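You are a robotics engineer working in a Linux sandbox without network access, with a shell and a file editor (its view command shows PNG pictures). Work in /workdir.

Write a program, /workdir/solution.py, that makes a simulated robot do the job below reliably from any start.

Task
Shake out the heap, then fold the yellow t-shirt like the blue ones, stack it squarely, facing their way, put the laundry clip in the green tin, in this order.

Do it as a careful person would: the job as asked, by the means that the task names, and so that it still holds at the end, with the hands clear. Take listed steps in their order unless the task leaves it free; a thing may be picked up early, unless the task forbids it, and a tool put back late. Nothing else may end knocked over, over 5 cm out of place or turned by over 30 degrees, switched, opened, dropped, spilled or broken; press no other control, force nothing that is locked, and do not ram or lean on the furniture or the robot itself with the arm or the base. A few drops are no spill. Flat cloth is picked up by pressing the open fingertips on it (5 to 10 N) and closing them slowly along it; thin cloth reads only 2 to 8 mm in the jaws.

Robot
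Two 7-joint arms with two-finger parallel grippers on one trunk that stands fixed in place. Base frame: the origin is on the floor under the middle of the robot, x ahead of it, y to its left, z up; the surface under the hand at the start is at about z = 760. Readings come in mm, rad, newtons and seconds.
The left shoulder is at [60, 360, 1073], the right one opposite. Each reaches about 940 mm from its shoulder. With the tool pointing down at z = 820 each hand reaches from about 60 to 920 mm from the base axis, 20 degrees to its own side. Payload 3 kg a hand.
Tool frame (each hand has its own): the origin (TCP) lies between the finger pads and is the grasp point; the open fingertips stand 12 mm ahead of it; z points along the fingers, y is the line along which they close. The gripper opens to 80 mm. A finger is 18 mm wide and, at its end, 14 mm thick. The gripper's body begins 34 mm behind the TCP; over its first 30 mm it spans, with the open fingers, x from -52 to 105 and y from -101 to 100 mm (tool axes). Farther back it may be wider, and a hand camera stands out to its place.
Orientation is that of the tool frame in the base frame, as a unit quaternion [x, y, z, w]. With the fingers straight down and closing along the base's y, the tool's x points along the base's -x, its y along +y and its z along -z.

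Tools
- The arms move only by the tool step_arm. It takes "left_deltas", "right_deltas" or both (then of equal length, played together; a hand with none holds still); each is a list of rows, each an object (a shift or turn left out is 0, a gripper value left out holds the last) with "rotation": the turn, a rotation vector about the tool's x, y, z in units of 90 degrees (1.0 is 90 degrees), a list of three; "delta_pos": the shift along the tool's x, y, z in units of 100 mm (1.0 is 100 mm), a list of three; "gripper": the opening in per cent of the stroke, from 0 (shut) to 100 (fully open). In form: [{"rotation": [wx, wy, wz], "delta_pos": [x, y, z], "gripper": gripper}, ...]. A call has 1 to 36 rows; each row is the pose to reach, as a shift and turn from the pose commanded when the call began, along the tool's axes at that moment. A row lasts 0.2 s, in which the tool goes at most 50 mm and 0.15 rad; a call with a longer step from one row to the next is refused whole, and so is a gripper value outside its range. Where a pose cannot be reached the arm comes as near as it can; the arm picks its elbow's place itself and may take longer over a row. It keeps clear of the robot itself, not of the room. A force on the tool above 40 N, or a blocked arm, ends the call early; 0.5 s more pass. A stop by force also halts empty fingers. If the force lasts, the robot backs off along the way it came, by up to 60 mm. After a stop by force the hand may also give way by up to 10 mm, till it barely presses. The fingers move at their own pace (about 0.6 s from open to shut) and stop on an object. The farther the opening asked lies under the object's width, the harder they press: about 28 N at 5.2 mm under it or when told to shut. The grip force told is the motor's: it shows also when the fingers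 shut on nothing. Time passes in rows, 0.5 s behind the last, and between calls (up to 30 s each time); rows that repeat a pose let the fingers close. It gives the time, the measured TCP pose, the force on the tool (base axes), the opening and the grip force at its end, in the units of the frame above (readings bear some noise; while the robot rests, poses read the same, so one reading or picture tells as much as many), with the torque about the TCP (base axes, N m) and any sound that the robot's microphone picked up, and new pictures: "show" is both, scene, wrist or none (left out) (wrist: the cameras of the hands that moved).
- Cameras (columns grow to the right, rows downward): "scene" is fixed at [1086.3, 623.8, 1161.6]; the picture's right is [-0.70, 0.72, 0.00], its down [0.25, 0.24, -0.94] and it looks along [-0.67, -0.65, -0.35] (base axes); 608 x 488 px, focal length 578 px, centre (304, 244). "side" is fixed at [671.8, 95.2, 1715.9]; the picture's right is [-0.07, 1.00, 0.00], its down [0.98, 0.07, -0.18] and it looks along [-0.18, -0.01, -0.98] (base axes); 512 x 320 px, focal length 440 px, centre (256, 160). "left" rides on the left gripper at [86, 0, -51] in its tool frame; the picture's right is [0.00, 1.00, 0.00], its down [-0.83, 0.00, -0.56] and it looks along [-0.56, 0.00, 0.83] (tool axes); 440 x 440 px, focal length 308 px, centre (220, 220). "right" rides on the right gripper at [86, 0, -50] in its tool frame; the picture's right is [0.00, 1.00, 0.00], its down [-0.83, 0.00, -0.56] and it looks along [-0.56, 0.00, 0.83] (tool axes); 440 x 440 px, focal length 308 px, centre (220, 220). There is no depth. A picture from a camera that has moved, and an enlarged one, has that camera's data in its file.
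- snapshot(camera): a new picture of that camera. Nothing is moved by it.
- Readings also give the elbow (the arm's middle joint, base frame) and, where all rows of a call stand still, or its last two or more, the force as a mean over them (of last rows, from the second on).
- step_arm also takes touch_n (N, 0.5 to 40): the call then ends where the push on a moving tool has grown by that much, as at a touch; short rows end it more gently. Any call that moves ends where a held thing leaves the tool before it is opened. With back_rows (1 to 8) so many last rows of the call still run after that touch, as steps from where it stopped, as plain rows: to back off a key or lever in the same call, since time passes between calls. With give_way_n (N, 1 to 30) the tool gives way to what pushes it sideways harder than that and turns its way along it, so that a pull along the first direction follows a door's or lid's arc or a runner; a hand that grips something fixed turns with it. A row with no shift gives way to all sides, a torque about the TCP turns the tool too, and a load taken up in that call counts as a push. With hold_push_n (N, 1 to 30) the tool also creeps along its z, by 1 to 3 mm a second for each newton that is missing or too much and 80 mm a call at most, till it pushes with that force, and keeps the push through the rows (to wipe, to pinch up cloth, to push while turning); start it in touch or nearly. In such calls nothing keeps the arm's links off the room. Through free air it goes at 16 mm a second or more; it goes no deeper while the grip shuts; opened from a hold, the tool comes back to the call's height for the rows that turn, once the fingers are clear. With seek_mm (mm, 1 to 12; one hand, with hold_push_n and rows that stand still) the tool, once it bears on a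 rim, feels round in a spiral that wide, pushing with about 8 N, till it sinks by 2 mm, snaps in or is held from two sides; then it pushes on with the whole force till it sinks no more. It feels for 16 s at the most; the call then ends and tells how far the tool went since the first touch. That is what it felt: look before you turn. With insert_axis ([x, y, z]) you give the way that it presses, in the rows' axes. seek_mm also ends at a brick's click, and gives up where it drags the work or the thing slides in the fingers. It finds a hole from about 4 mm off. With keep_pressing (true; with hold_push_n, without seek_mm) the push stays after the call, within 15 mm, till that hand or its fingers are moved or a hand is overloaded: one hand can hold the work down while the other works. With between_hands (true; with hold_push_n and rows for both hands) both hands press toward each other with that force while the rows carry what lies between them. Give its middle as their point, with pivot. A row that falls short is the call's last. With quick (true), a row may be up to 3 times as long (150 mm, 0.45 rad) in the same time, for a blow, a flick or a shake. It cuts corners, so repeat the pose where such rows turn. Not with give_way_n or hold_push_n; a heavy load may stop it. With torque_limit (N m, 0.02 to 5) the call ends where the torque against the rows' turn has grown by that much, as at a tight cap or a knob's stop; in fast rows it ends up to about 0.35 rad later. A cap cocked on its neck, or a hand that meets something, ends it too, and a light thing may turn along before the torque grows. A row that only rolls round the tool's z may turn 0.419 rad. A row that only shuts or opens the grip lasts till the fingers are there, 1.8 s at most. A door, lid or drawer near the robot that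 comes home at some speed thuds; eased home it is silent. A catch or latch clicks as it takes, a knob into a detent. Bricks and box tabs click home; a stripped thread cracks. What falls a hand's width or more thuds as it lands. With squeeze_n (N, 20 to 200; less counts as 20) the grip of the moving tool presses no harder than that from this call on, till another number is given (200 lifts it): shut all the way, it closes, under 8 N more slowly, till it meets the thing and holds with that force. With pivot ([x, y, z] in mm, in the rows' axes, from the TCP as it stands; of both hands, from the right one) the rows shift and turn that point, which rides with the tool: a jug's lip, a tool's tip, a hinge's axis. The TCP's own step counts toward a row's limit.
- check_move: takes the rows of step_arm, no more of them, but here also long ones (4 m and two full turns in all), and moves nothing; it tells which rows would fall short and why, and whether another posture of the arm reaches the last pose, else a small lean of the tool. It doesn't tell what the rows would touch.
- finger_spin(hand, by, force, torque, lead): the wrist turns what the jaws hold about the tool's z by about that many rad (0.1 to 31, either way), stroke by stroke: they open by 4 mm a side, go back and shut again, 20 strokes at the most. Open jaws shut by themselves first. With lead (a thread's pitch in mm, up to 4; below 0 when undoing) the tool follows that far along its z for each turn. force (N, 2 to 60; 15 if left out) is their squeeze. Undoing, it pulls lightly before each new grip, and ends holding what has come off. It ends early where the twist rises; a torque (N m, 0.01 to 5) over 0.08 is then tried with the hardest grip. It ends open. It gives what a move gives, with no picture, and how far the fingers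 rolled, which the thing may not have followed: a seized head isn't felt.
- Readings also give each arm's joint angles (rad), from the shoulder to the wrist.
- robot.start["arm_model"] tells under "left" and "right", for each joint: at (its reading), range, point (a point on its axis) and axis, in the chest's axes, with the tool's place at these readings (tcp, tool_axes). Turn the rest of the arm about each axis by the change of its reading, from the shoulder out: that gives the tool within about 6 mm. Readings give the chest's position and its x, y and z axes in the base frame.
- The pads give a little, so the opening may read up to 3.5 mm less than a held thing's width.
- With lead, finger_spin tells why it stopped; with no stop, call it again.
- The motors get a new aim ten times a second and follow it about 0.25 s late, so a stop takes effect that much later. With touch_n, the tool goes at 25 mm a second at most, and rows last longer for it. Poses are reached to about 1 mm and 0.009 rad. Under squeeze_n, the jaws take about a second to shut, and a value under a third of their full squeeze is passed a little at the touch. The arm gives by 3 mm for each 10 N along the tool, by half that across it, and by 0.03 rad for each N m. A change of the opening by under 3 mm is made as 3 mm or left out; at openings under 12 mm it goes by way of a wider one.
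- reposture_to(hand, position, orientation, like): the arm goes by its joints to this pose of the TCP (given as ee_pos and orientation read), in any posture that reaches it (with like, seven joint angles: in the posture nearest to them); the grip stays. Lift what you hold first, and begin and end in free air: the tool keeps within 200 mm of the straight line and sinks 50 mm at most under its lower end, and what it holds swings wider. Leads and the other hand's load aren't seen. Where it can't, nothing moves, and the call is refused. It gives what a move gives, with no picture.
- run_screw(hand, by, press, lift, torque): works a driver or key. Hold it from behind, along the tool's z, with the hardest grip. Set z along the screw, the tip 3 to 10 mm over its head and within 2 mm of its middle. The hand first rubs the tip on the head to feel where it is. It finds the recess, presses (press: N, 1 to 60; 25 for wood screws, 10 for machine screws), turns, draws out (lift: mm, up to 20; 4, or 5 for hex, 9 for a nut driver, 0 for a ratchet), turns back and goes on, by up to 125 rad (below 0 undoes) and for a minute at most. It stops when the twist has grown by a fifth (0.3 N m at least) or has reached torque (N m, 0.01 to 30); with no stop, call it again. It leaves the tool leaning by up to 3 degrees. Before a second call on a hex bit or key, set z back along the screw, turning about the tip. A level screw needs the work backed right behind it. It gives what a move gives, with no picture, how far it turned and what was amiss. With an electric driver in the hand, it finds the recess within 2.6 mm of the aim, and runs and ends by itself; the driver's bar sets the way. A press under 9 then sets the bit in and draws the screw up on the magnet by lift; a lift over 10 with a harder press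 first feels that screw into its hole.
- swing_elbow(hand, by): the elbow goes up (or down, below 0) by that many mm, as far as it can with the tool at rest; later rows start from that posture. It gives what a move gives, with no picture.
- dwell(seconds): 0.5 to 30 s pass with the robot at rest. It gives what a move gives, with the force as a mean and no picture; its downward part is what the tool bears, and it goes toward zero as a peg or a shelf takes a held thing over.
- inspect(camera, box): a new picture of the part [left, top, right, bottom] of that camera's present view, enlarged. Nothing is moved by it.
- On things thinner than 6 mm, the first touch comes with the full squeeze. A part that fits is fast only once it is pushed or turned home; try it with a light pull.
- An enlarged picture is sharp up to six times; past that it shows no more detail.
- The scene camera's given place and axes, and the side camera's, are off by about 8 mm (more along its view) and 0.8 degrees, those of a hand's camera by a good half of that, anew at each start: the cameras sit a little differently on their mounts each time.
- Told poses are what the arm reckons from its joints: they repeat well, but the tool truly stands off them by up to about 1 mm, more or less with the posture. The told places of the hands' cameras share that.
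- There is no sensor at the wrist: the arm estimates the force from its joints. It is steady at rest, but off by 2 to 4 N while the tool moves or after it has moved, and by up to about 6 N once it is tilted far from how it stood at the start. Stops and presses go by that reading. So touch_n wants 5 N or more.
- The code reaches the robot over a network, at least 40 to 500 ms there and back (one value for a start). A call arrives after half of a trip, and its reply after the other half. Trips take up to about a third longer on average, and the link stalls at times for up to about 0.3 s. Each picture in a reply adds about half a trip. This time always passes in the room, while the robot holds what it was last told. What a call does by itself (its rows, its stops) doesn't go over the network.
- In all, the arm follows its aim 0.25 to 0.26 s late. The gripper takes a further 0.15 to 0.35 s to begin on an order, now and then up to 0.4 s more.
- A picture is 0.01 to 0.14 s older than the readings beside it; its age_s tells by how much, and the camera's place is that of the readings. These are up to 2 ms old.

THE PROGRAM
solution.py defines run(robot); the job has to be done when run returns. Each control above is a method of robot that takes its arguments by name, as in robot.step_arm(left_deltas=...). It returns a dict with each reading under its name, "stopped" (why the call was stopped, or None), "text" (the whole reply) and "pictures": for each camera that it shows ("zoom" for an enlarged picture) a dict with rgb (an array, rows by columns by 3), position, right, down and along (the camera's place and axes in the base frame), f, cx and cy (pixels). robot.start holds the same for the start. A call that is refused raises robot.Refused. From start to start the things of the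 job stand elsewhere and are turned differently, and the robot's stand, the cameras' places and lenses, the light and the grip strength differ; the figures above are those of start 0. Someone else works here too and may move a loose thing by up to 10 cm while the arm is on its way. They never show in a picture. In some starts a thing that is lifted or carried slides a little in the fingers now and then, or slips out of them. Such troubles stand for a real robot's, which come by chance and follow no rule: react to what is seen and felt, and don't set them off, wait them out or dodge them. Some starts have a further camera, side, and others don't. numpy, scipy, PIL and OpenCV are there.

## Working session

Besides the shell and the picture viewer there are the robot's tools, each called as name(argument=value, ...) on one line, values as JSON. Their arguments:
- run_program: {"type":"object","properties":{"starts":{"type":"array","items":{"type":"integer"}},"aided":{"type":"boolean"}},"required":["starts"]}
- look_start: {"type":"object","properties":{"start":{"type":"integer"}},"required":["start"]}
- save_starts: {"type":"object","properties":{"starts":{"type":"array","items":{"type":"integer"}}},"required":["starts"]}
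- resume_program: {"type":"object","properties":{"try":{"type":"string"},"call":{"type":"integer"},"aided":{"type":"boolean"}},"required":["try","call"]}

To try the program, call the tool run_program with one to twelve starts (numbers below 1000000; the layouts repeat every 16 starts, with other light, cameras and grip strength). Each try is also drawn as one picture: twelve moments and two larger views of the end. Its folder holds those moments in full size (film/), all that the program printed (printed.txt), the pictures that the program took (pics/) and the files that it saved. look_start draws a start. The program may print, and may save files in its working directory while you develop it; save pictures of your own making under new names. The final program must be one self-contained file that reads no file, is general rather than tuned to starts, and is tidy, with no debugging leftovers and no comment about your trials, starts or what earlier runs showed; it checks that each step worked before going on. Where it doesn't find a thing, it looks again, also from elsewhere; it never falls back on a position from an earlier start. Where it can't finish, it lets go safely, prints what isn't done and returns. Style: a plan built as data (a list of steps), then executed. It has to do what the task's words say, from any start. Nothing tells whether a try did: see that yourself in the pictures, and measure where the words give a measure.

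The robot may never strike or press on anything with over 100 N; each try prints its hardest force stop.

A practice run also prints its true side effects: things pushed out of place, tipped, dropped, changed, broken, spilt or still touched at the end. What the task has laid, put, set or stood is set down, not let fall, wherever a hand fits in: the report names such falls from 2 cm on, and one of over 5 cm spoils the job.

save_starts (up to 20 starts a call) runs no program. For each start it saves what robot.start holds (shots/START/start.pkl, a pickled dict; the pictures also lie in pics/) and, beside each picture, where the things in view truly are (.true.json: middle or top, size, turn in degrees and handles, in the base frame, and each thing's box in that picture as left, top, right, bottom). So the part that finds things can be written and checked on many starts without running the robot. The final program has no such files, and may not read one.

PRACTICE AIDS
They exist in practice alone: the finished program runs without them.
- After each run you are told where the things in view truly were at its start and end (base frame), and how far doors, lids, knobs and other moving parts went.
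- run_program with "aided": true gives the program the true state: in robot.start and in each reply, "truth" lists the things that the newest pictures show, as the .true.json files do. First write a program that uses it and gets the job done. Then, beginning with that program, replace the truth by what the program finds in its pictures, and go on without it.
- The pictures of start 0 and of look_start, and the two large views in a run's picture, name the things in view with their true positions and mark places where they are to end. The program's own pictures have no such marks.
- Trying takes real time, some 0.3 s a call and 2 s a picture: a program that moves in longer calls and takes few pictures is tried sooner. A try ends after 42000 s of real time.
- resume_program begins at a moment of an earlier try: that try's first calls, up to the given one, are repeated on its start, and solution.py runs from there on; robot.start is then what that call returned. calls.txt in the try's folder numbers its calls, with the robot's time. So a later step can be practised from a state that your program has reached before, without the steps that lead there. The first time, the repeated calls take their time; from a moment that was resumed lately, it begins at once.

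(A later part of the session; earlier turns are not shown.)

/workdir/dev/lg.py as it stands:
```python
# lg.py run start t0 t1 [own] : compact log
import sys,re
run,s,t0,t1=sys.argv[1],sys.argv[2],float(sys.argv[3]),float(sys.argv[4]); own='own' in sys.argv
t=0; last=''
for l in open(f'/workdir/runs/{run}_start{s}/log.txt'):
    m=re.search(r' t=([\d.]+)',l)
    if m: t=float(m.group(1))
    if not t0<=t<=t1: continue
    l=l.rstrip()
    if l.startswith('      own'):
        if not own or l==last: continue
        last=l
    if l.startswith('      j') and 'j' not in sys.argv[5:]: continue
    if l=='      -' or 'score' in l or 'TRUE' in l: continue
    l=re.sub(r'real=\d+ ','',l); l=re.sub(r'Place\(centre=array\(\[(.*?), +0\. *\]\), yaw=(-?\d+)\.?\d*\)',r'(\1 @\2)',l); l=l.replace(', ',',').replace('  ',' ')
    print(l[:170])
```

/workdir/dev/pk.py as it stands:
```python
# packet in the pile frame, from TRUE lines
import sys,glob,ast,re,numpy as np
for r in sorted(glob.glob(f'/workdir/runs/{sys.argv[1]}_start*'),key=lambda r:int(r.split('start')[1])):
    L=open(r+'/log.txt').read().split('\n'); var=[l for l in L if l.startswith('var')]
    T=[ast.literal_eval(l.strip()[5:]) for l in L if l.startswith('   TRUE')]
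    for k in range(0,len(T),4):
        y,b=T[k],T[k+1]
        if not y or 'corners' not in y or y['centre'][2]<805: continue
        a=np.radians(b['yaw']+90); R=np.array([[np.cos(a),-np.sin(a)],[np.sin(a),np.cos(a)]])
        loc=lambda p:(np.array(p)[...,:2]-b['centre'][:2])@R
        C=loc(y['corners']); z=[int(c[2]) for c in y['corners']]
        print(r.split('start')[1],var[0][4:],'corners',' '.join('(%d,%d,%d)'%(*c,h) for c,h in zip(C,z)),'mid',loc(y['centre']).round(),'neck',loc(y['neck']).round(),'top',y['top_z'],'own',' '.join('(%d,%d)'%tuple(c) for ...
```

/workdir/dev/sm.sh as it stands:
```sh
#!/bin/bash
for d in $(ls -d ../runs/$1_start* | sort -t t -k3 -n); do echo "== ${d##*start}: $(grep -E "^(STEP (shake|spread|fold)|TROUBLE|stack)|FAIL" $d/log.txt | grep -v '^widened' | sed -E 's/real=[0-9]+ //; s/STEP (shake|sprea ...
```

run_program(starts=[36,22,25,31,32,19,29,30,28,26,17,27], aided=true)

```text
start 36: the program ran to its end; ended at 1270 s after 407 calls; force stops 0; side effects: child tee on the floor; picture: runs/024_start36/film.png
truly, at the start (base frame, mm): yellow t-shirt middle [703.0, 147.0, 793.0], its own corners (two of the hem, then the upper outer ends) [[765.0, 147.0, 762.0], [710.0, 140.0, 761.0], [671.0, 241.0, 761.0], [746.0, 75.0, 761.0]], the middle of its top edge [614.0, 167.0, 762.0], 20% lying open; laundry clip middle [599.0, 377.0, 768.0], turned 18.0 degrees; tee tin top [625.0, 527.0, 764.0], turned -99.0 degrees; green tin middle [625.0, 527.0, 775.0], turned -99.0 degrees; shallow wicker basket middle [681.0, -227.0, 790.0], turned -90.0 degrees; cup of rice middle [940.0, 20.0, 786.0], turned 0.0 degrees; walnut middle [898.0, -109.0, 783.0], turned -150.0 degrees; walnut middle [898.0, -151.0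, 783.0], turned -30.0 degrees; nut bowl middle [910.0, -130.0, 781.0], turned 0.0 degrees; walnut middle [934.0, -130.0, 783.0], turned 90.0 degrees; folded blue t-shirt middle [822.0, 439.0, 795.0], turned -88.0 degrees
truly, at the end (base frame, mm): yellow t-shirt middle [482.0, 107.0, 18.0], its own corners (two of the hem, then the upper outer ends) [[420.0, -113.0, 4.0], [501.0, -18.0, 2.0], [473.0, 310.0, 5.0], [479.0, 111.0, 30.0]], the middle of its top edge [507.0, 260.0, 23.0], 29% lying open; laundry clip middle [621.0, 533.0, 772.0], turned -95.0 degrees; tee tin top [622.0, 531.0, 764.0], turned -98.0 degrees; green tin middle [622.0, 531.0, 775.0], turned -98.0 degrees; folded blue t-shirt middle [833.0, 414.0, 795.0], turned -89.0 degrees; flat wooden tray middle [812.0, 416.0, 764.0], turned -91.0 degrees; folded blue t-shirt middle [834.0, 409.0, 774.0], turned -91.0 degrees; shallow wicker basket middle [680.0, -229.0, 790.0], turned -91.0 degrees
truly, parts that move: nutcracker lever turns from -7 (shut) to 100 (open) degrees: 100 at the start, 100 to 100 on the way, 100 at the end
Not done: shake out the heap, spread the shirt face up, fold the shirt across, bring the pile near, fold the shirt onto the pile, pat the shirt flat (the shirt is not in view)

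start 22: the program ran to its end; ended at 275 s after 117 calls; force stops 0; side effects: none; picture: runs/024_start22/film.png
truly, at the start (base frame, mm): yellow t-shirt middle [707.0, -97.0, 793.0], its own corners (two of the hem, then the upper outer ends) [[645.0, -97.0, 762.0], [700.0, -90.0, 761.0], [739.0, -191.0, 761.0], [664.0, -25.0, 761.0]], the middle of its top edge [796.0, -117.0, 762.0], 19% lying open; laundry clip middle [628.0, 133.0, 768.0], turned 81.0 degrees; tee tin top [626.0, 349.0, 764.0], turned -83.0 degrees; green tin middle [626.0, 349.0, 775.0], turned -83.0 degrees; cup of rice middle [940.0, -230.0, 786.0], turned 0.0 degrees
truly, at the end (base frame, mm): yellow t-shirt middle [864.0, 182.0, 817.0], its own corners (two of the hem, then the upper outer ends) [[945.0, 192.0, 807.0], [920.0, 155.0, 809.0], [886.0, 170.0, 806.0], [912.0, 172.0, 807.0]], the middle of its top edge [976.0, 149.0, 801.0], 31% lying open; laundry clip middle [634.0, 358.0, 772.0], turned 95.0 degrees; tee tin top [633.0, 354.0, 764.0], turned -82.0 degrees; green tin middle [633.0, 354.0, 775.0], turned -82.0 degrees; folded blue t-shirt middle [857.0, 187.0, 795.0], turned -95.0 degrees; flat wooden tray middle [839.0, 188.0, 764.0], turned -97.0 degrees; folded blue t-shirt middle [860.0, 175.0, 774.0], turned -97.0 degrees; shallow wicker basket middle [691.0, -488.0, 790.0], turned -90.0 degrees
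truly, parts that move: wire bail turns from 0 (shut) to 115 (open) degrees: 0 at the start, 0 to 0 on the way, 0 at the end

start 25: the program ran to its end; ended at 319 s after 115 calls; force stops 0; side effects: none; picture: runs/024_start25/film.png
truly, at the start (base frame, mm): yellow t-shirt middle [703.0, -103.0, 793.0], its own corners (two of the hem, then the upper outer ends) [[765.0, -103.0, 762.0], [710.0, -110.0, 761.0], [671.0, -9.0, 761.0], [746.0, -175.0, 761.0]], the middle of its top edge [614.0, -83.0, 762.0], 20% lying open; laundry clip middle [600.0, 187.0, 768.0], turned -81.0 degrees; tee tin top [621.0, 321.0, 764.0], turned -96.0 degrees; green tin middle [621.0, 321.0, 775.0], turned -96.0 degrees; folded blue t-shirt middle [826.0, 220.0, 795.0], turned -92.0 degrees; folded blue t-shirt middle [836.0, 209.0, 774.0], turned -95.0 degrees; flat wooden tray middle [833.0, 216.0, 764.0], turned -94.0 degrees
truly, at the end (base frame, mm): yellow t-shirt middle [835.0, 234.0, 818.0], its own corners (two of the hem, then the upper outer ends) [[910.0, 247.0, 807.0], [883.0, 184.0, 820.0], [875.0, 233.0, 806.0], [846.0, 247.0, 807.0]], the middle of its top edge [950.0, 233.0, 807.0], 31% lying open; laundry clip middle [615.0, 328.0, 772.0], turned -95.0 degrees; tee tin top [616.0, 325.0, 764.0], turned -95.0 degrees; green tin middle [616.0, 325.0, 775.0], turned -95.0 degrees; folded blue t-shirt middle [840.0, 237.0, 795.0], turned -89.0 degrees; flat wooden tray middle [824.0, 235.0, 764.0], turned -91.0 degrees; folded blue t-shirt middle [846.0, 230.0, 774.0], turned -92.0 degrees; shallow wicker basket middle [694.0, -465.0, 790.0], turned -87.0 degrees
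truly, parts that move: wire bail turns from 0 (shut) to 115 (open) degrees: 0 at the start, 0 to 0 on the way, 0 at the end

start 31: the program ran to its end; ended at 330 s after 125 calls; force stops 0; side effects: none; picture: runs/024_start31/film.png
truly, at the start (base frame, mm): yellow t-shirt middle [707.0, -97.0, 793.0], its own corners (two of the hem, then the upper outer ends) [[645.0, -97.0, 762.0], [700.0, -90.0, 761.0], [739.0, -191.0, 761.0], [664.0, -25.0, 761.0]], the middle of its top edge [796.0, -117.0, 762.0], 19% lying open; laundry clip middle [600.0, 171.0, 768.0], turned -88.0 degrees; tee tin top [671.0, 296.0, 764.0], turned -100.0 degrees; green tin middle [671.0, 296.0, 775.0], turned -100.0 degrees; cup of rice middle [940.0, -230.0, 786.0], turned 0.0 degrees; shallow wicker basket middle [682.0, -474.0, 790.0], turned -92.0 degrees
truly, at the end (base frame, mm): yellow t-shirt middle [887.0, 190.0, 817.0], its own corners (two of the hem, then the upper outer ends) [[939.0, 222.0, 807.0], [971.0, 172.0, 807.0], [945.0, 187.0, 806.0], [892.0, 173.0, 807.0]], the middle of its top edge [1009.0, 208.0, 807.0], 32% lying open; laundry clip middle [667.0, 306.0, 772.0], turned -104.0 degrees; tee tin top [662.0, 301.0, 764.0], turned -101.0 degrees; green tin middle [662.0, 301.0, 775.0], turned -101.0 degrees; folded blue t-shirt middle [899.0, 191.0, 795.0], turned -81.0 degrees; flat wooden tray middle [882.0, 189.0, 764.0], turned -83.0 degrees; folded blue t-shirt middle [906.0, 191.0, 774.0], turned -83.0 degrees; shallow wicker basket middle [682.0, -474.0, 790.0], turned -92.0 degrees; amber glass dish middle [1045.0, 475.0, 782.0], turned 0.0 degrees
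truly, parts that move: wire bail turns from 0 (shut) to 115 (open) degrees: 0 at the start, 0 to 0 on the way, 0 at the end

start 32: the program ran to its end; ended at 259 s after 116 calls; force stops 0; side effects: none; picture: runs/024_start32/film.png
truly, at the start (base frame, mm): yellow t-shirt middle [707.0, -97.0, 793.0], its own corners (two of the hem, then the upper outer ends) [[645.0, -97.0, 762.0], [700.0, -90.0, 761.0], [739.0, -191.0, 761.0], [664.0, -25.0, 761.0]], the middle of its top edge [796.0, -117.0, 762.0], 19% lying open; laundry clip middle [623.0, 158.0, 768.0], turned 70.0 degrees; tee tin top [616.0, 305.0, 764.0], turned -84.0 degrees; green tin middle [616.0, 305.0, 775.0], turned -84.0 degrees; folded blue t-shirt middle [866.0, 181.0, 795.0], turned -75.0 degrees; cup of rice middle [940.0, -230.0, 786.0], turned 0.0 degrees; shallow wicker basket middle [695.0, -467.0, 790.0], turned -93.0 degrees; folded blue t-shirt middle [880.0, 182.0, 774.0], turned -78.0 degrees; flat wooden tray middle [874.0, 179.0, 764.0], turned -76.0 degrees; walnut middle [898.0, -359.0, 783.0], turned -150.0 degrees; walnut middle [898.0, -401.0, 783.0], turned -30.0 degrees; nut bowl middle [910.0, -380.0, 781.0], turned 0.0 degrees
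truly, at the end (base frame, mm): yellow t-shirt middle [874.0, 205.0, 818.0], its own corners (two of the hem, then the upper outer ends) [[912.0, 223.0, 818.0], [955.0, 168.0, 811.0], [914.0, 230.0, 820.0], [886.0, 191.0, 806.0]], the middle of its top edge [999.0, 235.0, 806.0], 32% lying open; laundry clip middle [622.0, 311.0, 772.0], turned 92.0 degrees; tee tin top [624.0, 308.0, 764.0], turned -84.0 degrees; green tin middle [624.0, 308.0, 775.0], turned -84.0 degrees; folded blue t-shirt middle [883.0, 212.0, 795.0], turned -75.0 degrees; flat wooden tray middle [863.0, 210.0, 764.0], turned -77.0 degrees; folded blue t-shirt middle [887.0, 212.0, 774.0], turned -78.0 degrees; shallow wicker basket middle [695.0, -467.0, 790.0], turned -93.0 degrees
truly, parts that move: wire bail turns from 0 (shut) to 115 (open) degrees: 0 at the start, 0 to 0 on the way, 0 at the end

start 19: the program ran to its end; ended at 309 s after 127 calls; force stops 0; side effects: none; picture: runs/024_start19/film.png
truly, at the start (base frame, mm): yellow t-shirt middle [703.0, 97.0, 793.0], its own corners (two of the hem, then the upper outer ends) [[765.0, 97.0, 762.0], [710.0, 90.0, 761.0], [671.0, 191.0, 761.0], [746.0, 25.0, 761.0]], the middle of its top edge [614.0, 117.0, 762.0], 20% lying open; laundry clip middle [633.0, 417.0, 768.0], turned -175.0 degrees; tee tin top [644.0, 549.0, 764.0], turned -97.0 degrees; green tin middle [644.0, 549.0, 775.0], turned -97.0 degrees
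truly, at the end (base frame, mm): yellow t-shirt middle [885.0, 361.0, 817.0], its own corners (two of the hem, then the upper outer ends) [[940.0, 371.0, 807.0], [937.0, 286.0, 823.0], [930.0, 362.0, 809.0], [893.0, 341.0, 807.0]], the middle of its top edge [1004.0, 350.0, 807.0], 32% lying open; laundry clip middle [644.0, 555.0, 772.0], turned 85.0 degrees; tee tin top [642.0, 552.0, 764.0], turned -96.0 degrees; green tin middle [642.0, 552.0, 775.0], turned -96.0 degrees; shallow wicker basket middle [684.0, -270.0, 790.0], turned -92.0 degrees; folded blue t-shirt middle [899.0, 367.0, 795.0], turned -95.0 degrees; flat wooden tray middle [880.0, 364.0, 764.0], turned -97.0 degrees; folded blue t-shirt middle [901.0, 355.0, 774.0], turned -97.0 degrees
truly, parts that move: nutcracker lever turns from -7 (shut) to 100 (open) degrees: 100 at the start, 100 to 100 on the way, 100 at the end

start 29: the program ran to its end; ended at 260 s after 109 calls; force stops 0; side effects: none; picture: runs/024_start29/film.png
truly, at the start (base frame, mm): yellow t-shirt middle [703.0, 97.0, 793.0], its own corners (two of the hem, then the upper outer ends) [[765.0, 97.0, 762.0], [710.0, 90.0, 761.0], [671.0, 191.0, 761.0], [746.0, 25.0, 761.0]], the middle of its top edge [614.0, 117.0, 762.0], 20% lying open; laundry clip middle [641.0, 361.0, 768.0], turned 75.0 degrees; tee tin top [619.0, 523.0, 764.0], turned -82.0 degrees; green tin middle [619.0, 523.0, 775.0], turned -82.0 degrees
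truly, at the end (base frame, mm): yellow t-shirt middle [837.0, 345.0, 818.0], its own corners (two of the hem, then the upper outer ends) [[894.0, 363.0, 807.0], [888.0, 280.0, 820.0], [894.0, 332.0, 810.0], [842.0, 340.0, 807.0]], the middle of its top edge [957.0, 338.0, 807.0], 32% lying open; laundry clip middle [618.0, 534.0, 772.0], turned 100.0 degrees; tee tin top [620.0, 528.0, 764.0], turned -82.0 degrees; green tin middle [620.0, 528.0, 775.0], turned -82.0 degrees; shallow wicker basket middle [686.0, -262.0, 790.0], turned -91.0 degrees; folded blue t-shirt middle [843.0, 346.0, 795.0], turned -92.0 degrees; flat wooden tray middle [823.0, 343.0, 764.0], turned -94.0 degrees; folded blue t-shirt middle [844.0, 336.0, 774.0], turned -94.0 degrees
truly, parts that move: nutcracker lever turns from -7 (shut) to 100 (open) degrees: 100 at the start, 100 to 100 on the way, 100 at the end

start 30: the program ran to its end; ended at 255 s after 108 calls; force stops 0; side effects: none; picture: runs/024_start30/film.png
truly, at the start (base frame, mm): yellow t-shirt middle [703.0, -3.0, 793.0], its own corners (two of the hem, then the upper outer ends) [[765.0, -3.0, 762.0], [710.0, -10.0, 761.0], [671.0, 91.0, 761.0], [746.0, -75.0, 761.0]], the middle of its top edge [614.0, 17.0, 762.0], 20% lying open; laundry clip middle [624.0, 270.0, 768.0], turned 92.0 degrees; tee tin top [619.0, 437.0, 764.0], turned -88.0 degrees; green tin middle [619.0, 437.0, 775.0], turned -88.0 degrees; folded blue t-shirt middle [835.0, 322.0, 795.0], turned -84.0 degrees; shallow wicker basket middle [694.0, -363.0, 790.0], turned -86.0 degrees; folded blue t-shirt middle [849.0, 319.0, 774.0], turned -87.0 degrees; flat wooden tray middle [842.0, 320.0, 764.0],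 turned -85.0 degrees; cup of rice middle [940.0, -130.0, 786.0], turned 0.0 degrees
truly, at the end (base frame, mm): yellow t-shirt middle [843.0, 300.0, 820.0], its own corners (two of the hem, then the upper outer ends) [[915.0, 321.0, 807.0], [909.0, 261.0, 812.0], [876.0, 334.0, 815.0], [847.0, 302.0, 807.0]], the middle of its top edge [956.0, 304.0, 808.0], 29% lying open; laundry clip middle [620.0, 444.0, 772.0], turned 89.0 degrees; tee tin top [621.0, 441.0, 764.0], turned -88.0 degrees; green tin middle [621.0, 441.0, 775.0], turned -88.0 degrees; folded blue t-shirt middle [853.0, 305.0, 795.0], turned -87.0 degrees; shallow wicker basket middle [694.0, -363.0, 790.0], turned -86.0 degrees; flat wooden tray middle [835.0, 300.0, 764.0], turned -88.0 degrees; folded blue t-shirt middle [857.0, 299.0, 774.0], turned -89.0 degrees

start 28: the program ran to its end; ended at 254 s after 105 calls; force stops 0; side effects: none; picture: runs/024_start28/film.png
truly, at the start (base frame, mm): yellow t-shirt middle [707.0, 3.0, 793.0], its own corners (two of the hem, then the upper outer ends) [[645.0, 3.0, 762.0], [700.0, 10.0, 761.0], [739.0, -91.0, 761.0], [664.0, 75.0, 761.0]], the middle of its top edge [796.0, -17.0, 762.0], 19% lying open; laundry clip middle [620.0, 243.0, 768.0], turned 95.0 degrees; tee tin top [629.0, 415.0, 764.0], turned -94.0 degrees; green tin middle [629.0, 415.0, 775.0], turned -94.0 degrees
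truly, at the end (base frame, mm): yellow t-shirt middle [846.0, 269.0, 817.0], its own corners (two of the hem, then the upper outer ends) [[897.0, 294.0, 816.0], [924.0, 233.0, 811.0], [884.0, 282.0, 813.0], [859.0, 248.0, 807.0]], the middle of its top edge [976.0, 271.0, 803.0], 33% lying open; laundry clip middle [626.0, 421.0, 772.0], turned 89.0 degrees; tee tin top [627.0, 419.0, 764.0], turned -94.0 degrees; green tin middle [627.0, 419.0, 775.0], turned -94.0 degrees; folded blue t-shirt middle [854.0, 269.0, 795.0], turned -87.0 degrees; flat wooden tray middle [836.0, 266.0, 764.0], turned -89.0 degrees; shallow wicker basket middle [688.0, -389.0, 790.0], turned -88.0 degrees; folded blue t-shirt middle [860.0, 265.0, 774.0], turned -89.0 degrees
truly, parts that move: nutcracker lever turns from -7 (shut) to 100 (open) degrees: 100 at the start, 100 to 100 on the way, 100 at the end

start 26: the program ran to its end; ended at 760 s after 316 calls; force stops 1, the hardest at 40 N; side effects: tee tin was pushed out of place; tee tray was pushed out of place; picture: runs/024_start26/film.png
truly, at the start (base frame, mm): yellow t-shirt middle [707.0, 103.0, 793.0], its own corners (two of the hem, then the upper outer ends) [[645.0, 103.0, 762.0], [700.0, 110.0, 761.0], [739.0, 9.0, 761.0], [664.0, 175.0, 761.0]], the middle of its top edge [796.0, 83.0, 762.0], 19% lying open; laundry clip middle [642.0, 338.0, 768.0], turned -153.0 degrees; tee tin top [630.0, 487.0, 764.0], turned -84.0 degrees; shallow wicker basket middle [691.0, -242.0, 790.0], turned -85.0 degrees; green tin middle [630.0, 487.0, 775.0], turned -84.0 degrees; cup of rice middle [940.0, -30.0, 786.0], turned 0.0 degrees
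truly, at the end (base frame, mm): yellow t-shirt middle [814.0, 296.0, 817.0], its own corners (two of the hem, then the upper outer ends) [[867.0, 317.0, 809.0], [894.0, 240.0, 811.0], [850.0, 290.0, 808.0], [836.0, 273.0, 807.0]], the middle of its top edge [933.0, 292.0, 807.0], 31% lying open; laundry clip middle [634.0, 711.0, 768.0], turned -177.0 degrees; tee tin top [623.0, 582.0, 764.0], turned -85.0 degrees; folded blue t-shirt middle [828.0, 299.0, 795.0], turned -89.0 degrees; flat wooden tray middle [808.0, 296.0, 764.0], turned -91.0 degrees; folded blue t-shirt middle [829.0, 291.0, 774.0], turned -91.0 degrees; green tin middle [623.0, 582.0, 775.0], turned -85.0 degrees; shallow wicker basket middle [707.0, -254.0, 790.0], turned -86.0 degrees
truly, parts that move: nutcracker lever turns from -7 (shut) to 100 (open) degrees: 100 at the start, 100 to 100 on the way, 100 at the end
Not done: slide the pile back (a hand did not get where it was sent)
Not done: put the tin back (the tin is not in view)
Not done: put the clip in the tin (the tin is not in view)

start 17: the program ran to its end; ended at 761 s after 284 calls; force stops 1, the hardest at 52 N; side effects: none; picture: runs/024_start17/film.png
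truly, at the start (base frame, mm): yellow t-shirt middle [707.0, 103.0, 793.0], its own corners (two of the hem, then the upper outer ends) [[645.0, 103.0, 762.0], [700.0, 110.0, 761.0], [739.0, 9.0, 761.0], [664.0, 175.0, 761.0]], the middle of its top edge [796.0, 83.0, 762.0], 19% lying open; laundry clip middle [634.0, 349.0, 768.0], turned 124.0 degrees; tee tin top [623.0, 522.0, 764.0], turned -101.0 degrees; shallow wicker basket middle [684.0, -263.0, 790.0], turned -92.0 degrees; cup of rice middle [940.0, -30.0, 786.0], turned 0.0 degrees; green tin middle [623.0, 522.0, 775.0], turned -101.0 degrees; walnut middle [898.0, -159.0, 783.0], turned -150.0 degrees; walnut middle [898.0, -201.0, 783.0], turned -30.0 degrees; nut bowl middle [910.0, -180.0, 781.0], turned 0.0 degrees
truly, at the end (base frame, mm): yellow t-shirt middle [759.0, 55.0, 774.0], its own corners (two of the hem, then the upper outer ends) [[604.0, 105.0, 762.0], [704.0, -126.0, 771.0], [659.0, -93.0, 762.0], [798.0, 236.0, 763.0]], the middle of its top edge [736.0, 154.0, 765.0], 38% lying open; laundry clip middle [620.0, 532.0, 772.0], turned 77.0 degrees; tee tin top [619.0, 527.0, 764.0], turned -101.0 degrees; green tin middle [619.0, 527.0, 775.0], turned -101.0 degrees; folded blue t-shirt middle [822.0, 388.0, 795.0], turned -88.0 degrees; shallow wicker basket middle [685.0, -262.0, 790.0], turned -93.0 degrees; folded blue t-shirt middle [834.0, 381.0, 774.0], turned -90.0 degrees; flat wooden tray middle [829.0, 384.0, 764.0], turned -89.0 degrees
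truly, parts that move: nutcracker lever turns from -7 (shut) to 100 (open) degrees: 100 at the start, 100 to 100 on the way, 100 at the end
Not done: spread the shirt face up, fold the shirt across, bring the pile near, fold the shirt onto the pile, pat the shirt flat (stopped in row 11 (right hand): the force on the tool passed its limit at 52 N (the readings are from after the stop); the commanded pose is now the measured one)

start 27: the program ran to its end; ended at 273 s after 108 calls; force stops 0; side effects: none; picture: runs/024_start27/film.png
truly, at the start (base frame, mm): yellow t-shirt middle [703.0, -3.0, 793.0], its own corners (two of the hem, then the upper outer ends) [[765.0, -3.0, 762.0], [710.0, -10.0, 761.0], [671.0, 91.0, 761.0], [746.0, -75.0, 761.0]], the middle of its top edge [614.0, 17.0, 762.0], 20% lying open; laundry clip middle [649.0, 250.0, 768.0], turned -60.0 degrees; tee tin top [636.0, 411.0, 764.0], turned -86.0 degrees; green tin middle [636.0, 411.0, 775.0], turned -86.0 degrees; folded blue t-shirt middle [834.0, 318.0, 795.0], turned -84.0 degrees; folded blue t-shirt middle [848.0, 315.0, 774.0], turned -87.0 degrees; flat wooden tray middle [841.0, 316.0, 764.0], turned -86.0 degrees
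truly, at the end (base frame, mm): yellow t-shirt middle [838.0, 299.0, 816.0], its own corners (two of the hem, then the upper outer ends) [[892.0, 327.0, 808.0], [894.0, 233.0, 823.0], [894.0, 305.0, 806.0], [841.0, 278.0, 807.0]], the middle of its top edge [960.0, 305.0, 807.0], 33% lying open; laundry clip middle [637.0, 417.0, 772.0], turned -83.0 degrees; tee tin top [638.0, 416.0, 764.0], turned -86.0 degrees; green tin middle [638.0, 416.0, 775.0], turned -86.0 degrees; folded blue t-shirt middle [849.0, 303.0, 795.0], turned -87.0 degrees; flat wooden tray middle [833.0, 300.0, 764.0], turned -89.0 degrees; folded blue t-shirt middle [856.0, 298.0, 774.0], turned -90.0 degrees; shallow wicker basket middle [700.0, -382.0, 790.0], turned -90.0 degrees
```

```bash
cd /workdir/dev; ./sm.sh 024 | cut -c1-1800; python3 pk.py 024 | awk '{k=$1; a[k]=a[k] "\n" $0} END{for(k in a) print a[k]}' | cut -c1-130
```

```text
== 17: #shake|#spread|hang FAIL t=78.8 L [624,245,931] 4.7 [1,-2,2] R [634,-33,929] 0.0 [-1,0,0] stopped in row 4 (right hand): the |! stopped in row 4 (right hand): the held thing left the tool; the commanded pose is now the measured one|#shake|#spread|! hem|#shake|! the right hand holds no cloth|#shake|#spread|! hem|#shake|#spread|! hem|#shake|#spread|! hem|#shake|#spread|! the shirt does not hang by its hem|#shake|#spread|! hem|#shake|#spread|! hem|#shake|#spread|! hem|#shake|#spread|! hem|#shake|! again ['right']|#spread|! hem|#shake|#spread|! hem|#shake|#spread|! the shirt does not hang by its hem|#shake|#spread|! hem|#shake|#spread|! hem|#shake|#spread|! hem|#shake|#spread|! hem|#shake|#spread|# across|! the shirt's front does not show|#shake|#spread|over FAIL t=729.9 L [640,98,812] 35.5 [3,0,-1] R [736,-110,831] 36.7 [-1,-3,4] stopped in row 11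 (right hand):|! stopped in row 11 (right hand): the force on the tool passed its limit at 52 N|
== 19: #shake|#spread|# across|# onto the pile|stack [-114.5  -99.9] [110.3  99.8] (([ 21.3,-10.4]),2)|stack [-115.2 -101.7] [107.1  99.3] (([ 20.9,-12.2]),2)|! clip|
== 22: #shake|#spread|# across|# onto the pile|stack [-101.5  -99.8] [116.9  99.1] (([ 36.1,-18.9]),-9)|stack [-100.9 -102.3] [118.5  99.1] (([ 36.5,-15.7]),-6)|
== 25: #shake|#spread|# across|# onto the pile|stack [-104.5  -99.7] [107.7 100.9] (([25.6,-5.7]),1)|stack [-105.5 -105.3] [107.4  99.6] (([26. ,-5.8]),0)|
== 26: #shake|#spread|# across|slid FAIL t=133.9 L [634,278,783] 80.0 [2,1,2] R [560,-130,1100] 80.0 [1,0,1] stopped in row 12 (left hand): t|! stopped in row 12 (left hand): the force on the tool passed its limit at 40 N|# onto the pile|apex FAIL t=179.6 L [790,400,1020] 6.2 [-1,-2,2] R [621,371,1024] 6.7 [6,4,1] |! a hand did not get where it was sent|#shake|#spread|! hem|#shake|#spread|! hem|#shake|! again ['right']|#spread|! the shirt does not hang by its hem|#shake|#spread|! hem|#shake|#spread|! again ['right']|! again ['right']|! again ['right']|! the fingers get no cloth|#shake|! again ['right']|#spread|! hem|#shake|#spread|! hem|#shake|! again ['right']|#spread|# across|# onto the pile|stack [-103.6  -93.8] [102.   94.5] (([21.1,-8.9]),1)|stack [-105.1  -99.8] [100.3  92.4] (([ 20.9,-10.3]),1)|pushed FAIL t=699.5 L [680,296,782] 79.8 [-1,1,1] R [560,-152,1100] 79.8 [0,0,3] |! a hand did not get where it was sent|.recover FAIL t=700.7 L [679,297,792] 79.8 [1,2,-1] R [560,-152,1100] 79.8 [-1,0,1] |.look FAIL t=701.6 L [677,299,815] 79.8 [0,2,0] R [560,-152,1100] 79.8 [0,1,1] |pushed FAIL t=705.6 L [688,298,782] 79.8 [-2,0,2] R [560,-152,1100] 79.8 [0,-1,3] |! a hand did not get where it was sent|.recover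 FAIL t=706.7 L [686,298,804] 79.8 [3,0,0] R [560,-152,1100] 79.8 [0,-1,2] |.look FAIL t=707.5 L [685,300,824] 79.8 [1,1,0] R [560,-151,1101] 79.8 [1,0,3] |pushed FAIL t=711.1 L [700,297,785] 79.8 [0,1,0] R [560,-152,1100] 79.8 [2,0,1] |! a hand did not get where it was sent|.recover FAIL t=712.3 L [697,297,794] 79.8 [1,2,1] R [561,-153,1099] 79.8 [0,0,2] |.look FAIL t=713.3 L [696,298,805] 79.8 [0,2,1] R [560,-152,1100] 79.8 [1,0,0] |.look FAIL t=714.3 L [694,299,814] 79.8 [2,0,1] R [559,-152,1100] 79.8 [0,0,1] |.look FAIL t=715.3 L [693,300,820] 79.8 [0,2,-1] R [
== 27: #shake|#spread|# across|# onto the pile|stack [-111.9  -98.6] [109.1  99. ] (([26. ,-5.8]),3)|stack [-112.4 -100.2] [107.6  99.4] (([26. ,-5.6]),3)|
== 28: .carry_clip FAIL t=28.3 L [618,237,788] 49.7 [0,0,-2] R [560,-337,1100] 80.1 [1,-1,0] stopped in row 2 (left h|! stopped in row 2 (left hand): the force on the tool changed by as much as was asked; the commanded pose now |#shake|#spread|# across|# onto the pile|stack [-112.2  -97.1] [117.8  98.7] (([29.5,-6.1]),1)|stack [-110.4  -98.1] [117.1  99.1] (([29.5,-6. ]),1)|
== 29: #shake|#spread|# across|# onto the pile|stack [-104.7  -95.3] [110.5 100.1] (([27.4,-4.6]),0)|stack [-105.6  -99.6] [109.6 101.6] (([27.4,-4.6]),0)|
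== 30: #shake|#spread|# across|# onto the pile|stack [-104.7  -95.5] [100.   91.4] (([21.9,-9.5]),2)|stack [-103.2  -98.5] [98.5 91.8] (([ 20.4,-10.6]),0)|
== 31: .carry_clip FAIL t=37.8 L [626,500,822] 0.0 [0,-1,0] R [560,-436,1100] 80.0 [2,-1,0] stopped in row 10 (left h|! stopped in row 10 (left hand): the held thing left the tool; the commanded pose is now the measured one|#shake|#spread|# across|# onto the pile|stack [-108.   -92.9] [107.5 100.8] (([21.8,-4.6]),2)|stack [-108.2  -93.9] [107.4 100.3] (([21.8,-4. ]),3)|
== 32: #shake|#spread|# across|# onto the pile|stack [-110.2  -93. ] [109.   85.1] (([25.1,-8.3]),0)|stack [-107.9  -98.1] [109.8  91.8] (([27. ,-7.4]),0)|
== 36: #shake|#spread|# across|# onto the pile|apex FAIL t=196.5 L [770,406,999] 6.2 [-3,0,0] R [616,373,1003] 5.3 [4,4,1] |! a hand did not get where it was sent|#shake|#spread|! hem|#shake|! the right hand holds no cloth|#shake|#spread|! the shirt does not hang by its hem|#shake|#spread|! hem|#shake|#spread|! hem|#shake|#spread|! hem|#shake|#spread|! hem|#shake|#spread|! hem|#shake|#spread|! hem|#shake|#spread|! hem|#shake|#spread|! hem|#shake|#spread|! hem|#shake|! the left hand holds no cloth|#shake|#spread|! hem|#shake|#spread|# across|# onto the pile|apex FAIL t=927.2 L [779,407,1003] 6.6 [-1,0,0] R [623,374,1007] 4.4 [2,4,1] |! a hand did not get where it was sent|.lay_down FAIL t=928.9 L [779,409,1013] 6.6 [0,-1,-2] R [623,373,1008] 4.4 [2,3,1] |#shake|#spread|! hem|#shake|#spread|! the shirt does not hang by its hem|#shake|#spread|! hem|#shake|#spread|# across|! the shirt is not in view|#shake|! the shirt is not in view|#shake|! the shirt is not in view|#shake|! the shirt is not in view|#shake|! the shirt is not in view|#shake|! the shirt is not in view|#shake|! the shirt is not in view|#shake|!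 the shirt is not in view|#shake|! the shirt is not in view|#shake|! the shirt is not in view|#shake|! the shirt is not in view|

19 7804 corners (85,95,814) (-122,98,825) (-101,-95,832) (108,-90,828) mid [-12.  -6.] neck [105.  -7.] top 846.0 own (41,8) (44,-
19 7804 corners (85,96,812) (-119,100,814) (-101,-99,820) (102,-101,820) mid [-13.  -7.] neck [105.  -8.] top 839.0 own (41,8) (44
19 7804 corners (-120,99,814) (-101,-100,819) (103,-101,820) (85,96,812) mid [-13.  -7.] neck [106.  -8.] top 839.0 own (40,7) (44

22 11161 corners (125,57,823) (-61,118,798) (-110,-85,834) (108,-103,821) mid [ 7. -5.] neck [121. -28.] top 853.0 own (86,12) (64
22 11161 corners (125,59,822) (-61,118,798) (-110,-87,829) (108,-104,819) mid [ 7. -4.] neck [121. -27.] top 848.0 own (86,12) (64
22 11161 corners (-60,118,797) (-110,-86,829) (108,-105,817) (126,58,821) mid [ 7. -4.] neck [122. -27.] top 848.0 own (87,12) (65

25 11496 corners (112,69,824) (-81,113,822) (-104,-88,840) (103,-86,827) mid [-6. -3.] neck [109.  -5.] top 849.0 own (69,9) (42,-
25 11496 corners (113,68,825) (-83,115,810) (-107,-90,834) (99,-90,823) mid [-6. -3.] neck [110.  -6.] top 843.0 own (69,9) (41,-5
25 11496 corners (-82,115,810) (-107,-89,834) (100,-90,823) (114,69,825) mid [-5. -3.] neck [110.  -6.] top 842.0 own (70,8) (42,-

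26 9534 corners (92,99,812) (-101,102,829) (-111,-83,833) (101,-91,836) mid [-14.  -3.] neck [105. -10.] top 849.0 own (38,16) (63
26 9534 corners (92,99,813) (-102,103,822) (-111,-85,826) (93,-98,830) mid [-15.  -3.] neck [105. -10.] top 841.0 own (38,17) (63,

27 9495 corners (96,94,813) (-125,99,820) (-107,-88,842) (105,-98,830) mid [-12.  -4.] neck [110.  -5.] top 848.0 own (44,21) (40,
27 9495 corners (96,93,813) (-125,99,819) (-107,-92,833) (106,-100,823) mid [-12.  -4.] neck [110.  -5.] top 837.0 own (44,21) (39
27 9495 corners (96,96,813) (-125,98,819) (-105,-93,833) (103,-104,816) mid [-11.  -3.] neck [111.  -4.] top 838.0 own (44,21) (41

28 9111 corners (110,94,814) (-120,93,832) (-102,-86,832) (117,-86,828) mid [-8.  0.] neck [122.  -4.] top 844.0 own (44,22) (67,-
28 9111 corners (110,94,813) (-111,102,825) (-111,-82,829) (117,-87,825) mid [-8.  0.] neck [122.  -4.] top 836.0 own (44,22) (68,
28 9111 corners (110,93,813) (-110,103,825) (-111,-82,829) (117,-88,824) mid [-8.  0.] neck [122.  -4.] top 836.0 own (44,22) (68,

29 7731 corners (100,95,818) (-109,100,816) (-104,-83,838) (109,-84,843) mid [-5. -1.] neck [115.  -2.] top 848.0 own (49,18) (47,
29 7731 corners (100,95,815) (-99,112,811) (-105,-82,831) (105,-94,833) mid [-5. -1.] neck [113.  -4.] top 842.0 own (50,18) (46,-
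29 7731 corners (100,95,815) (-109,101,814) (-106,-82,831) (105,-96,832) mid [-6. -1.] neck [114.  -4.] top 841.0 own (50,18) (47,

30 11405 corners (95,71,814) (-107,91,835) (-106,-83,841) (95,-100,832) mid [-9. -4.] neck [103.  -8.] top 855.0 own (63,12) (53,-
30 11405 corners (93,72,813) (-107,94,831) (-108,-85,830) (95,-102,829) mid [-10.  -4.] neck [103.  -7.] top 845.0 own (63,13) (53
30 11405 corners (92,72,813) (-108,93,831) (-108,-86,830) (94,-102,829) mid [-10.  -4.] neck [103.  -6.] top 845.0 own (62,12) (53

31 11052 corners (100,83,824) (-107,111,823) (-111,-83,827) (102,-97,823) mid [-13.   1.] neck [111.  -0.] top 845.0 own (44,23) (
31 11052 corners (100,84,824) (-107,111,820) (-111,-85,820) (101,-99,821) mid [-13.   1.] neck [111.  -1.] top 841.0 own (44,23) (
31 11052 corners (99,85,822) (-109,109,820) (-110,-86,820) (103,-97,821) mid [-12.   1.] neck [111.  -0.] top 841.0 own (44,24) (6

32 12436 corners (101,88,816) (-107,101,802) (-114,-76,837) (100,-99,831) mid [-11.  -5.] neck [118.  -8.] top 858.0 own (31,2) (5
32 12436 corners (100,89,814) (-111,101,817) (-115,-78,834) (98,-102,829) mid [-11.  -5.] neck [117.  -8.] top 844.0 own (30,2) (5
32 12436 corners (101,90,814) (-111,101,817) (-114,-79,834) (101,-101,829) mid [-11.  -4.] neck [118.  -8.] top 844.0 own (30,3) (
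```

```bash
cd /workdir/dev; python3 lg.py 024 26 125 137 j | cut -c1-200; echo ......; python3 lg.py 024 26 680 703 j | cut -c1-200
```

```text
.look   t=125.7 L [696,371,968] 80.0 [3,0,1] R [560,-129,1100] 80.0 [1,-1,2]
   j [0.2,0.4,-0.3,1.8,0.1,0.9,-0.1] [0.4,-0.0,0.0,2.0,-0.0,1.1,0.4]
  seen tray [889. 371.] 0.0 err [ 4. -5.] 0.0
.pull_tray t=127.5 L [733,332,828] 80.0 [0,-1,1] R [560,-130,1100] 80.0 [0,-1,1]
   j [0.2,0.6,-0.1,2.0,0.2,0.2,-0.1] [0.4,-0.0,0.0,2.0,-0.0,1.1,0.4]
.pull_tray t=129.7 L [767,333,787] 80.0 [2,2,0] R [560,-130,1100] 80.0 [1,0,1]
   j [0.2,0.8,-0.1,1.8,0.2,0.2,-0.1] [0.4,-0.0,0.0,2.0,-0.0,1.1,0.4]
hooked  t=130.8 L [767,333,780] 80.0 [2,0,1] R [560,-129,1100] 80.0 [1,0,1]
   j [0.2,0.8,-0.1,1.8,0.2,0.2,-0.1] [0.4,-0.0,0.0,2.0,-0.0,1.1,0.4]
slid FAIL t=133.9 L [634,278,783] 80.0 [2,1,2] R [560,-130,1100] 80.0 [1,0,1] stopped in row 12 (left hand): the force on the tool passed its limit at 40 N (the readings 
   j [0.5,0.6,-0.2,2.3,0.3,-0.0,0.1] [0.4,-0.0,0.0,2.0,-0.0,1.1,0.4]
TROUBLE stopped in row 12 (left hand): the force on the tool passed its limit at 40 N (the readings are from after the stop); the commanded pose is now the measured one
.recover t=135.5 L [634,279,910] 80.0 [2,1,-1] R [560,-130,1100] 80.0 [2,0,2]
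   j [0.7,0.3,-0.5,2.3,0.1,0.2,0.2] [0.4,-0.0,0.0,2.0,-0.0,1.1,0.4]
STEP bring the pile near
......
.pat_stack t=682.1 L [704,350,832] 30.1 [-1,0,3] R [561,-152,1099] 79.8 [0,-1,2]
   j [-0.7,0.8,0.8,1.8,-0.8,0.9,0.6] [0.1,-0.0,0.3,2.0,0.0,1.1,0.4]
.pat_stack t=683.1 L [704,350,900] 30.1 [1,0,0] R [561,-152,1099] 79.8 [-1,-1,1]
   j [-0.8,0.7,0.9,1.8,-0.7,1.0,0.5] [0.1,-0.0,0.3,2.0,0.0,1.1,0.4]
.pat_stack t=684.6 L [710,239,868] 30.1 [0,0,1] R [561,-152,1099] 79.8 [-1,-1,1]
   j [-0.6,0.8,0.9,1.7,-0.8,1.0,0.7] [0.1,-0.0,0.3,2.0,0.0,1.1,0.4]
.pat_stack t=686.7 L [712,240,832] 30.1 [0,1,3] R [561,-153,1099] 79.8 [0,-1,2]
   j [-0.5,0.9,0.8,1.7,-0.8,0.9,0.7] [0.1,-0.0,0.3,2.0,0.0,1.1,0.4]
.pat_stack t=687.8 L [711,240,900] 30.1 [1,0,-1] R [561,-152,1099] 79.8 [2,1,2]
   j [-0.6,0.8,0.9,1.7,-0.7,1.0,0.7] [0.1,-0.0,0.3,2.0,0.0,1.1,0.4]
overlook t=690.1 L [694,248,1056] 79.8 [-2,-2,0] R [560,-152,1100] 79.8 [1,0,2]
   j [-0.4,0.7,1.1,1.5,-1.1,1.7,-0.9] [0.1,-0.0,0.3,2.0,0.0,1.1,0.4]
paw (629.3,276.9 @8) 0.72
collar [814.3 293.9  0. ] 94.19129471453293 185.77943912069495 True
stack [-105.1 -99.8] [100.3 92.4] (array([ 20.9,-10.3]),1)
STEP slide the pile back
.look   t=693.2 L [503,286,970] 79.8 [2,-1,2] R [560,-152,1100] 79.8 [1,-1,2]
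   j [-1.8,0.4,1.9,2.5,-0.5,0.8,0.5] [0.1,-0.0,0.3,2.0,0.0,1.1,0.4]
  seen tray [693.2 292.7] 3.2 err [ 4.2 -2.3] 0.2
.push_tray t=695.2 L [536,287,826] 79.8 [1,1,2] R [560,-152,1100] 79.8 [0,1,2]
   j [-2.3,-0.4,2.4,2.6,-0.5,-0.3,0.8] [0.1,-0.0,0.3,2.0,0.0,1.1,0.4]
pushed FAIL t=699.5 L [680,296,782] 79.8 [-1,1,1] R [560,-152,1100] 79.8 [0,0,3]
   j [-2.5,-1.0,2.3,1.8,-1.6,-0.6,2.1] [0.1,-0.0,0.3,2.0,0.0,1.1,0.4]
   ! left hand out of reach,approached as far as the arm can: row 14 (row 14: joint 6,7 at its end (1 is at the shoulder); short by 17.0 mm and 0.017 rad)
TROUBLE a hand did not get where it was sent
.recover FAIL t=700.7 L [679,297,792] 79.8 [1,2,-1] R [560,-152,1100] 79.8 [-1,0,1]
   j [-2.4,-1.0,2.2,1.8,-1.6,-0.6,2.1] [0.1,-0.0,0.3,2.0,0.0,1.1,0.4]
   ! left hand out of reach,approached as far as the arm can: row 2 (row 2: joint 6,7 at its end (1 is at the shoulder); short by 33.0 mm and 0.017 rad)
STEP slide the pile back
.look FAIL t=701.6 L [677,299,815] 79.8 [0,2,0] R [560,-152,1100] 79.8 [0,1,1]
   j [-2.4,-0.9,2.2,1.8,-1.6,-0.6,2.1] [0.1,-0.0,0.3,2.0,0.0,1.1,0.4]
   ! left hand out of reach,approached as far as the arm can: row 1 (row 1: joint 6,7 at its end (1 is at the shoulder); short by 36.0 mm and 0.017 rad)
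  seen tray [791.2 296.7] 0.0 err [ 3.2 -1.3] -1.0
```

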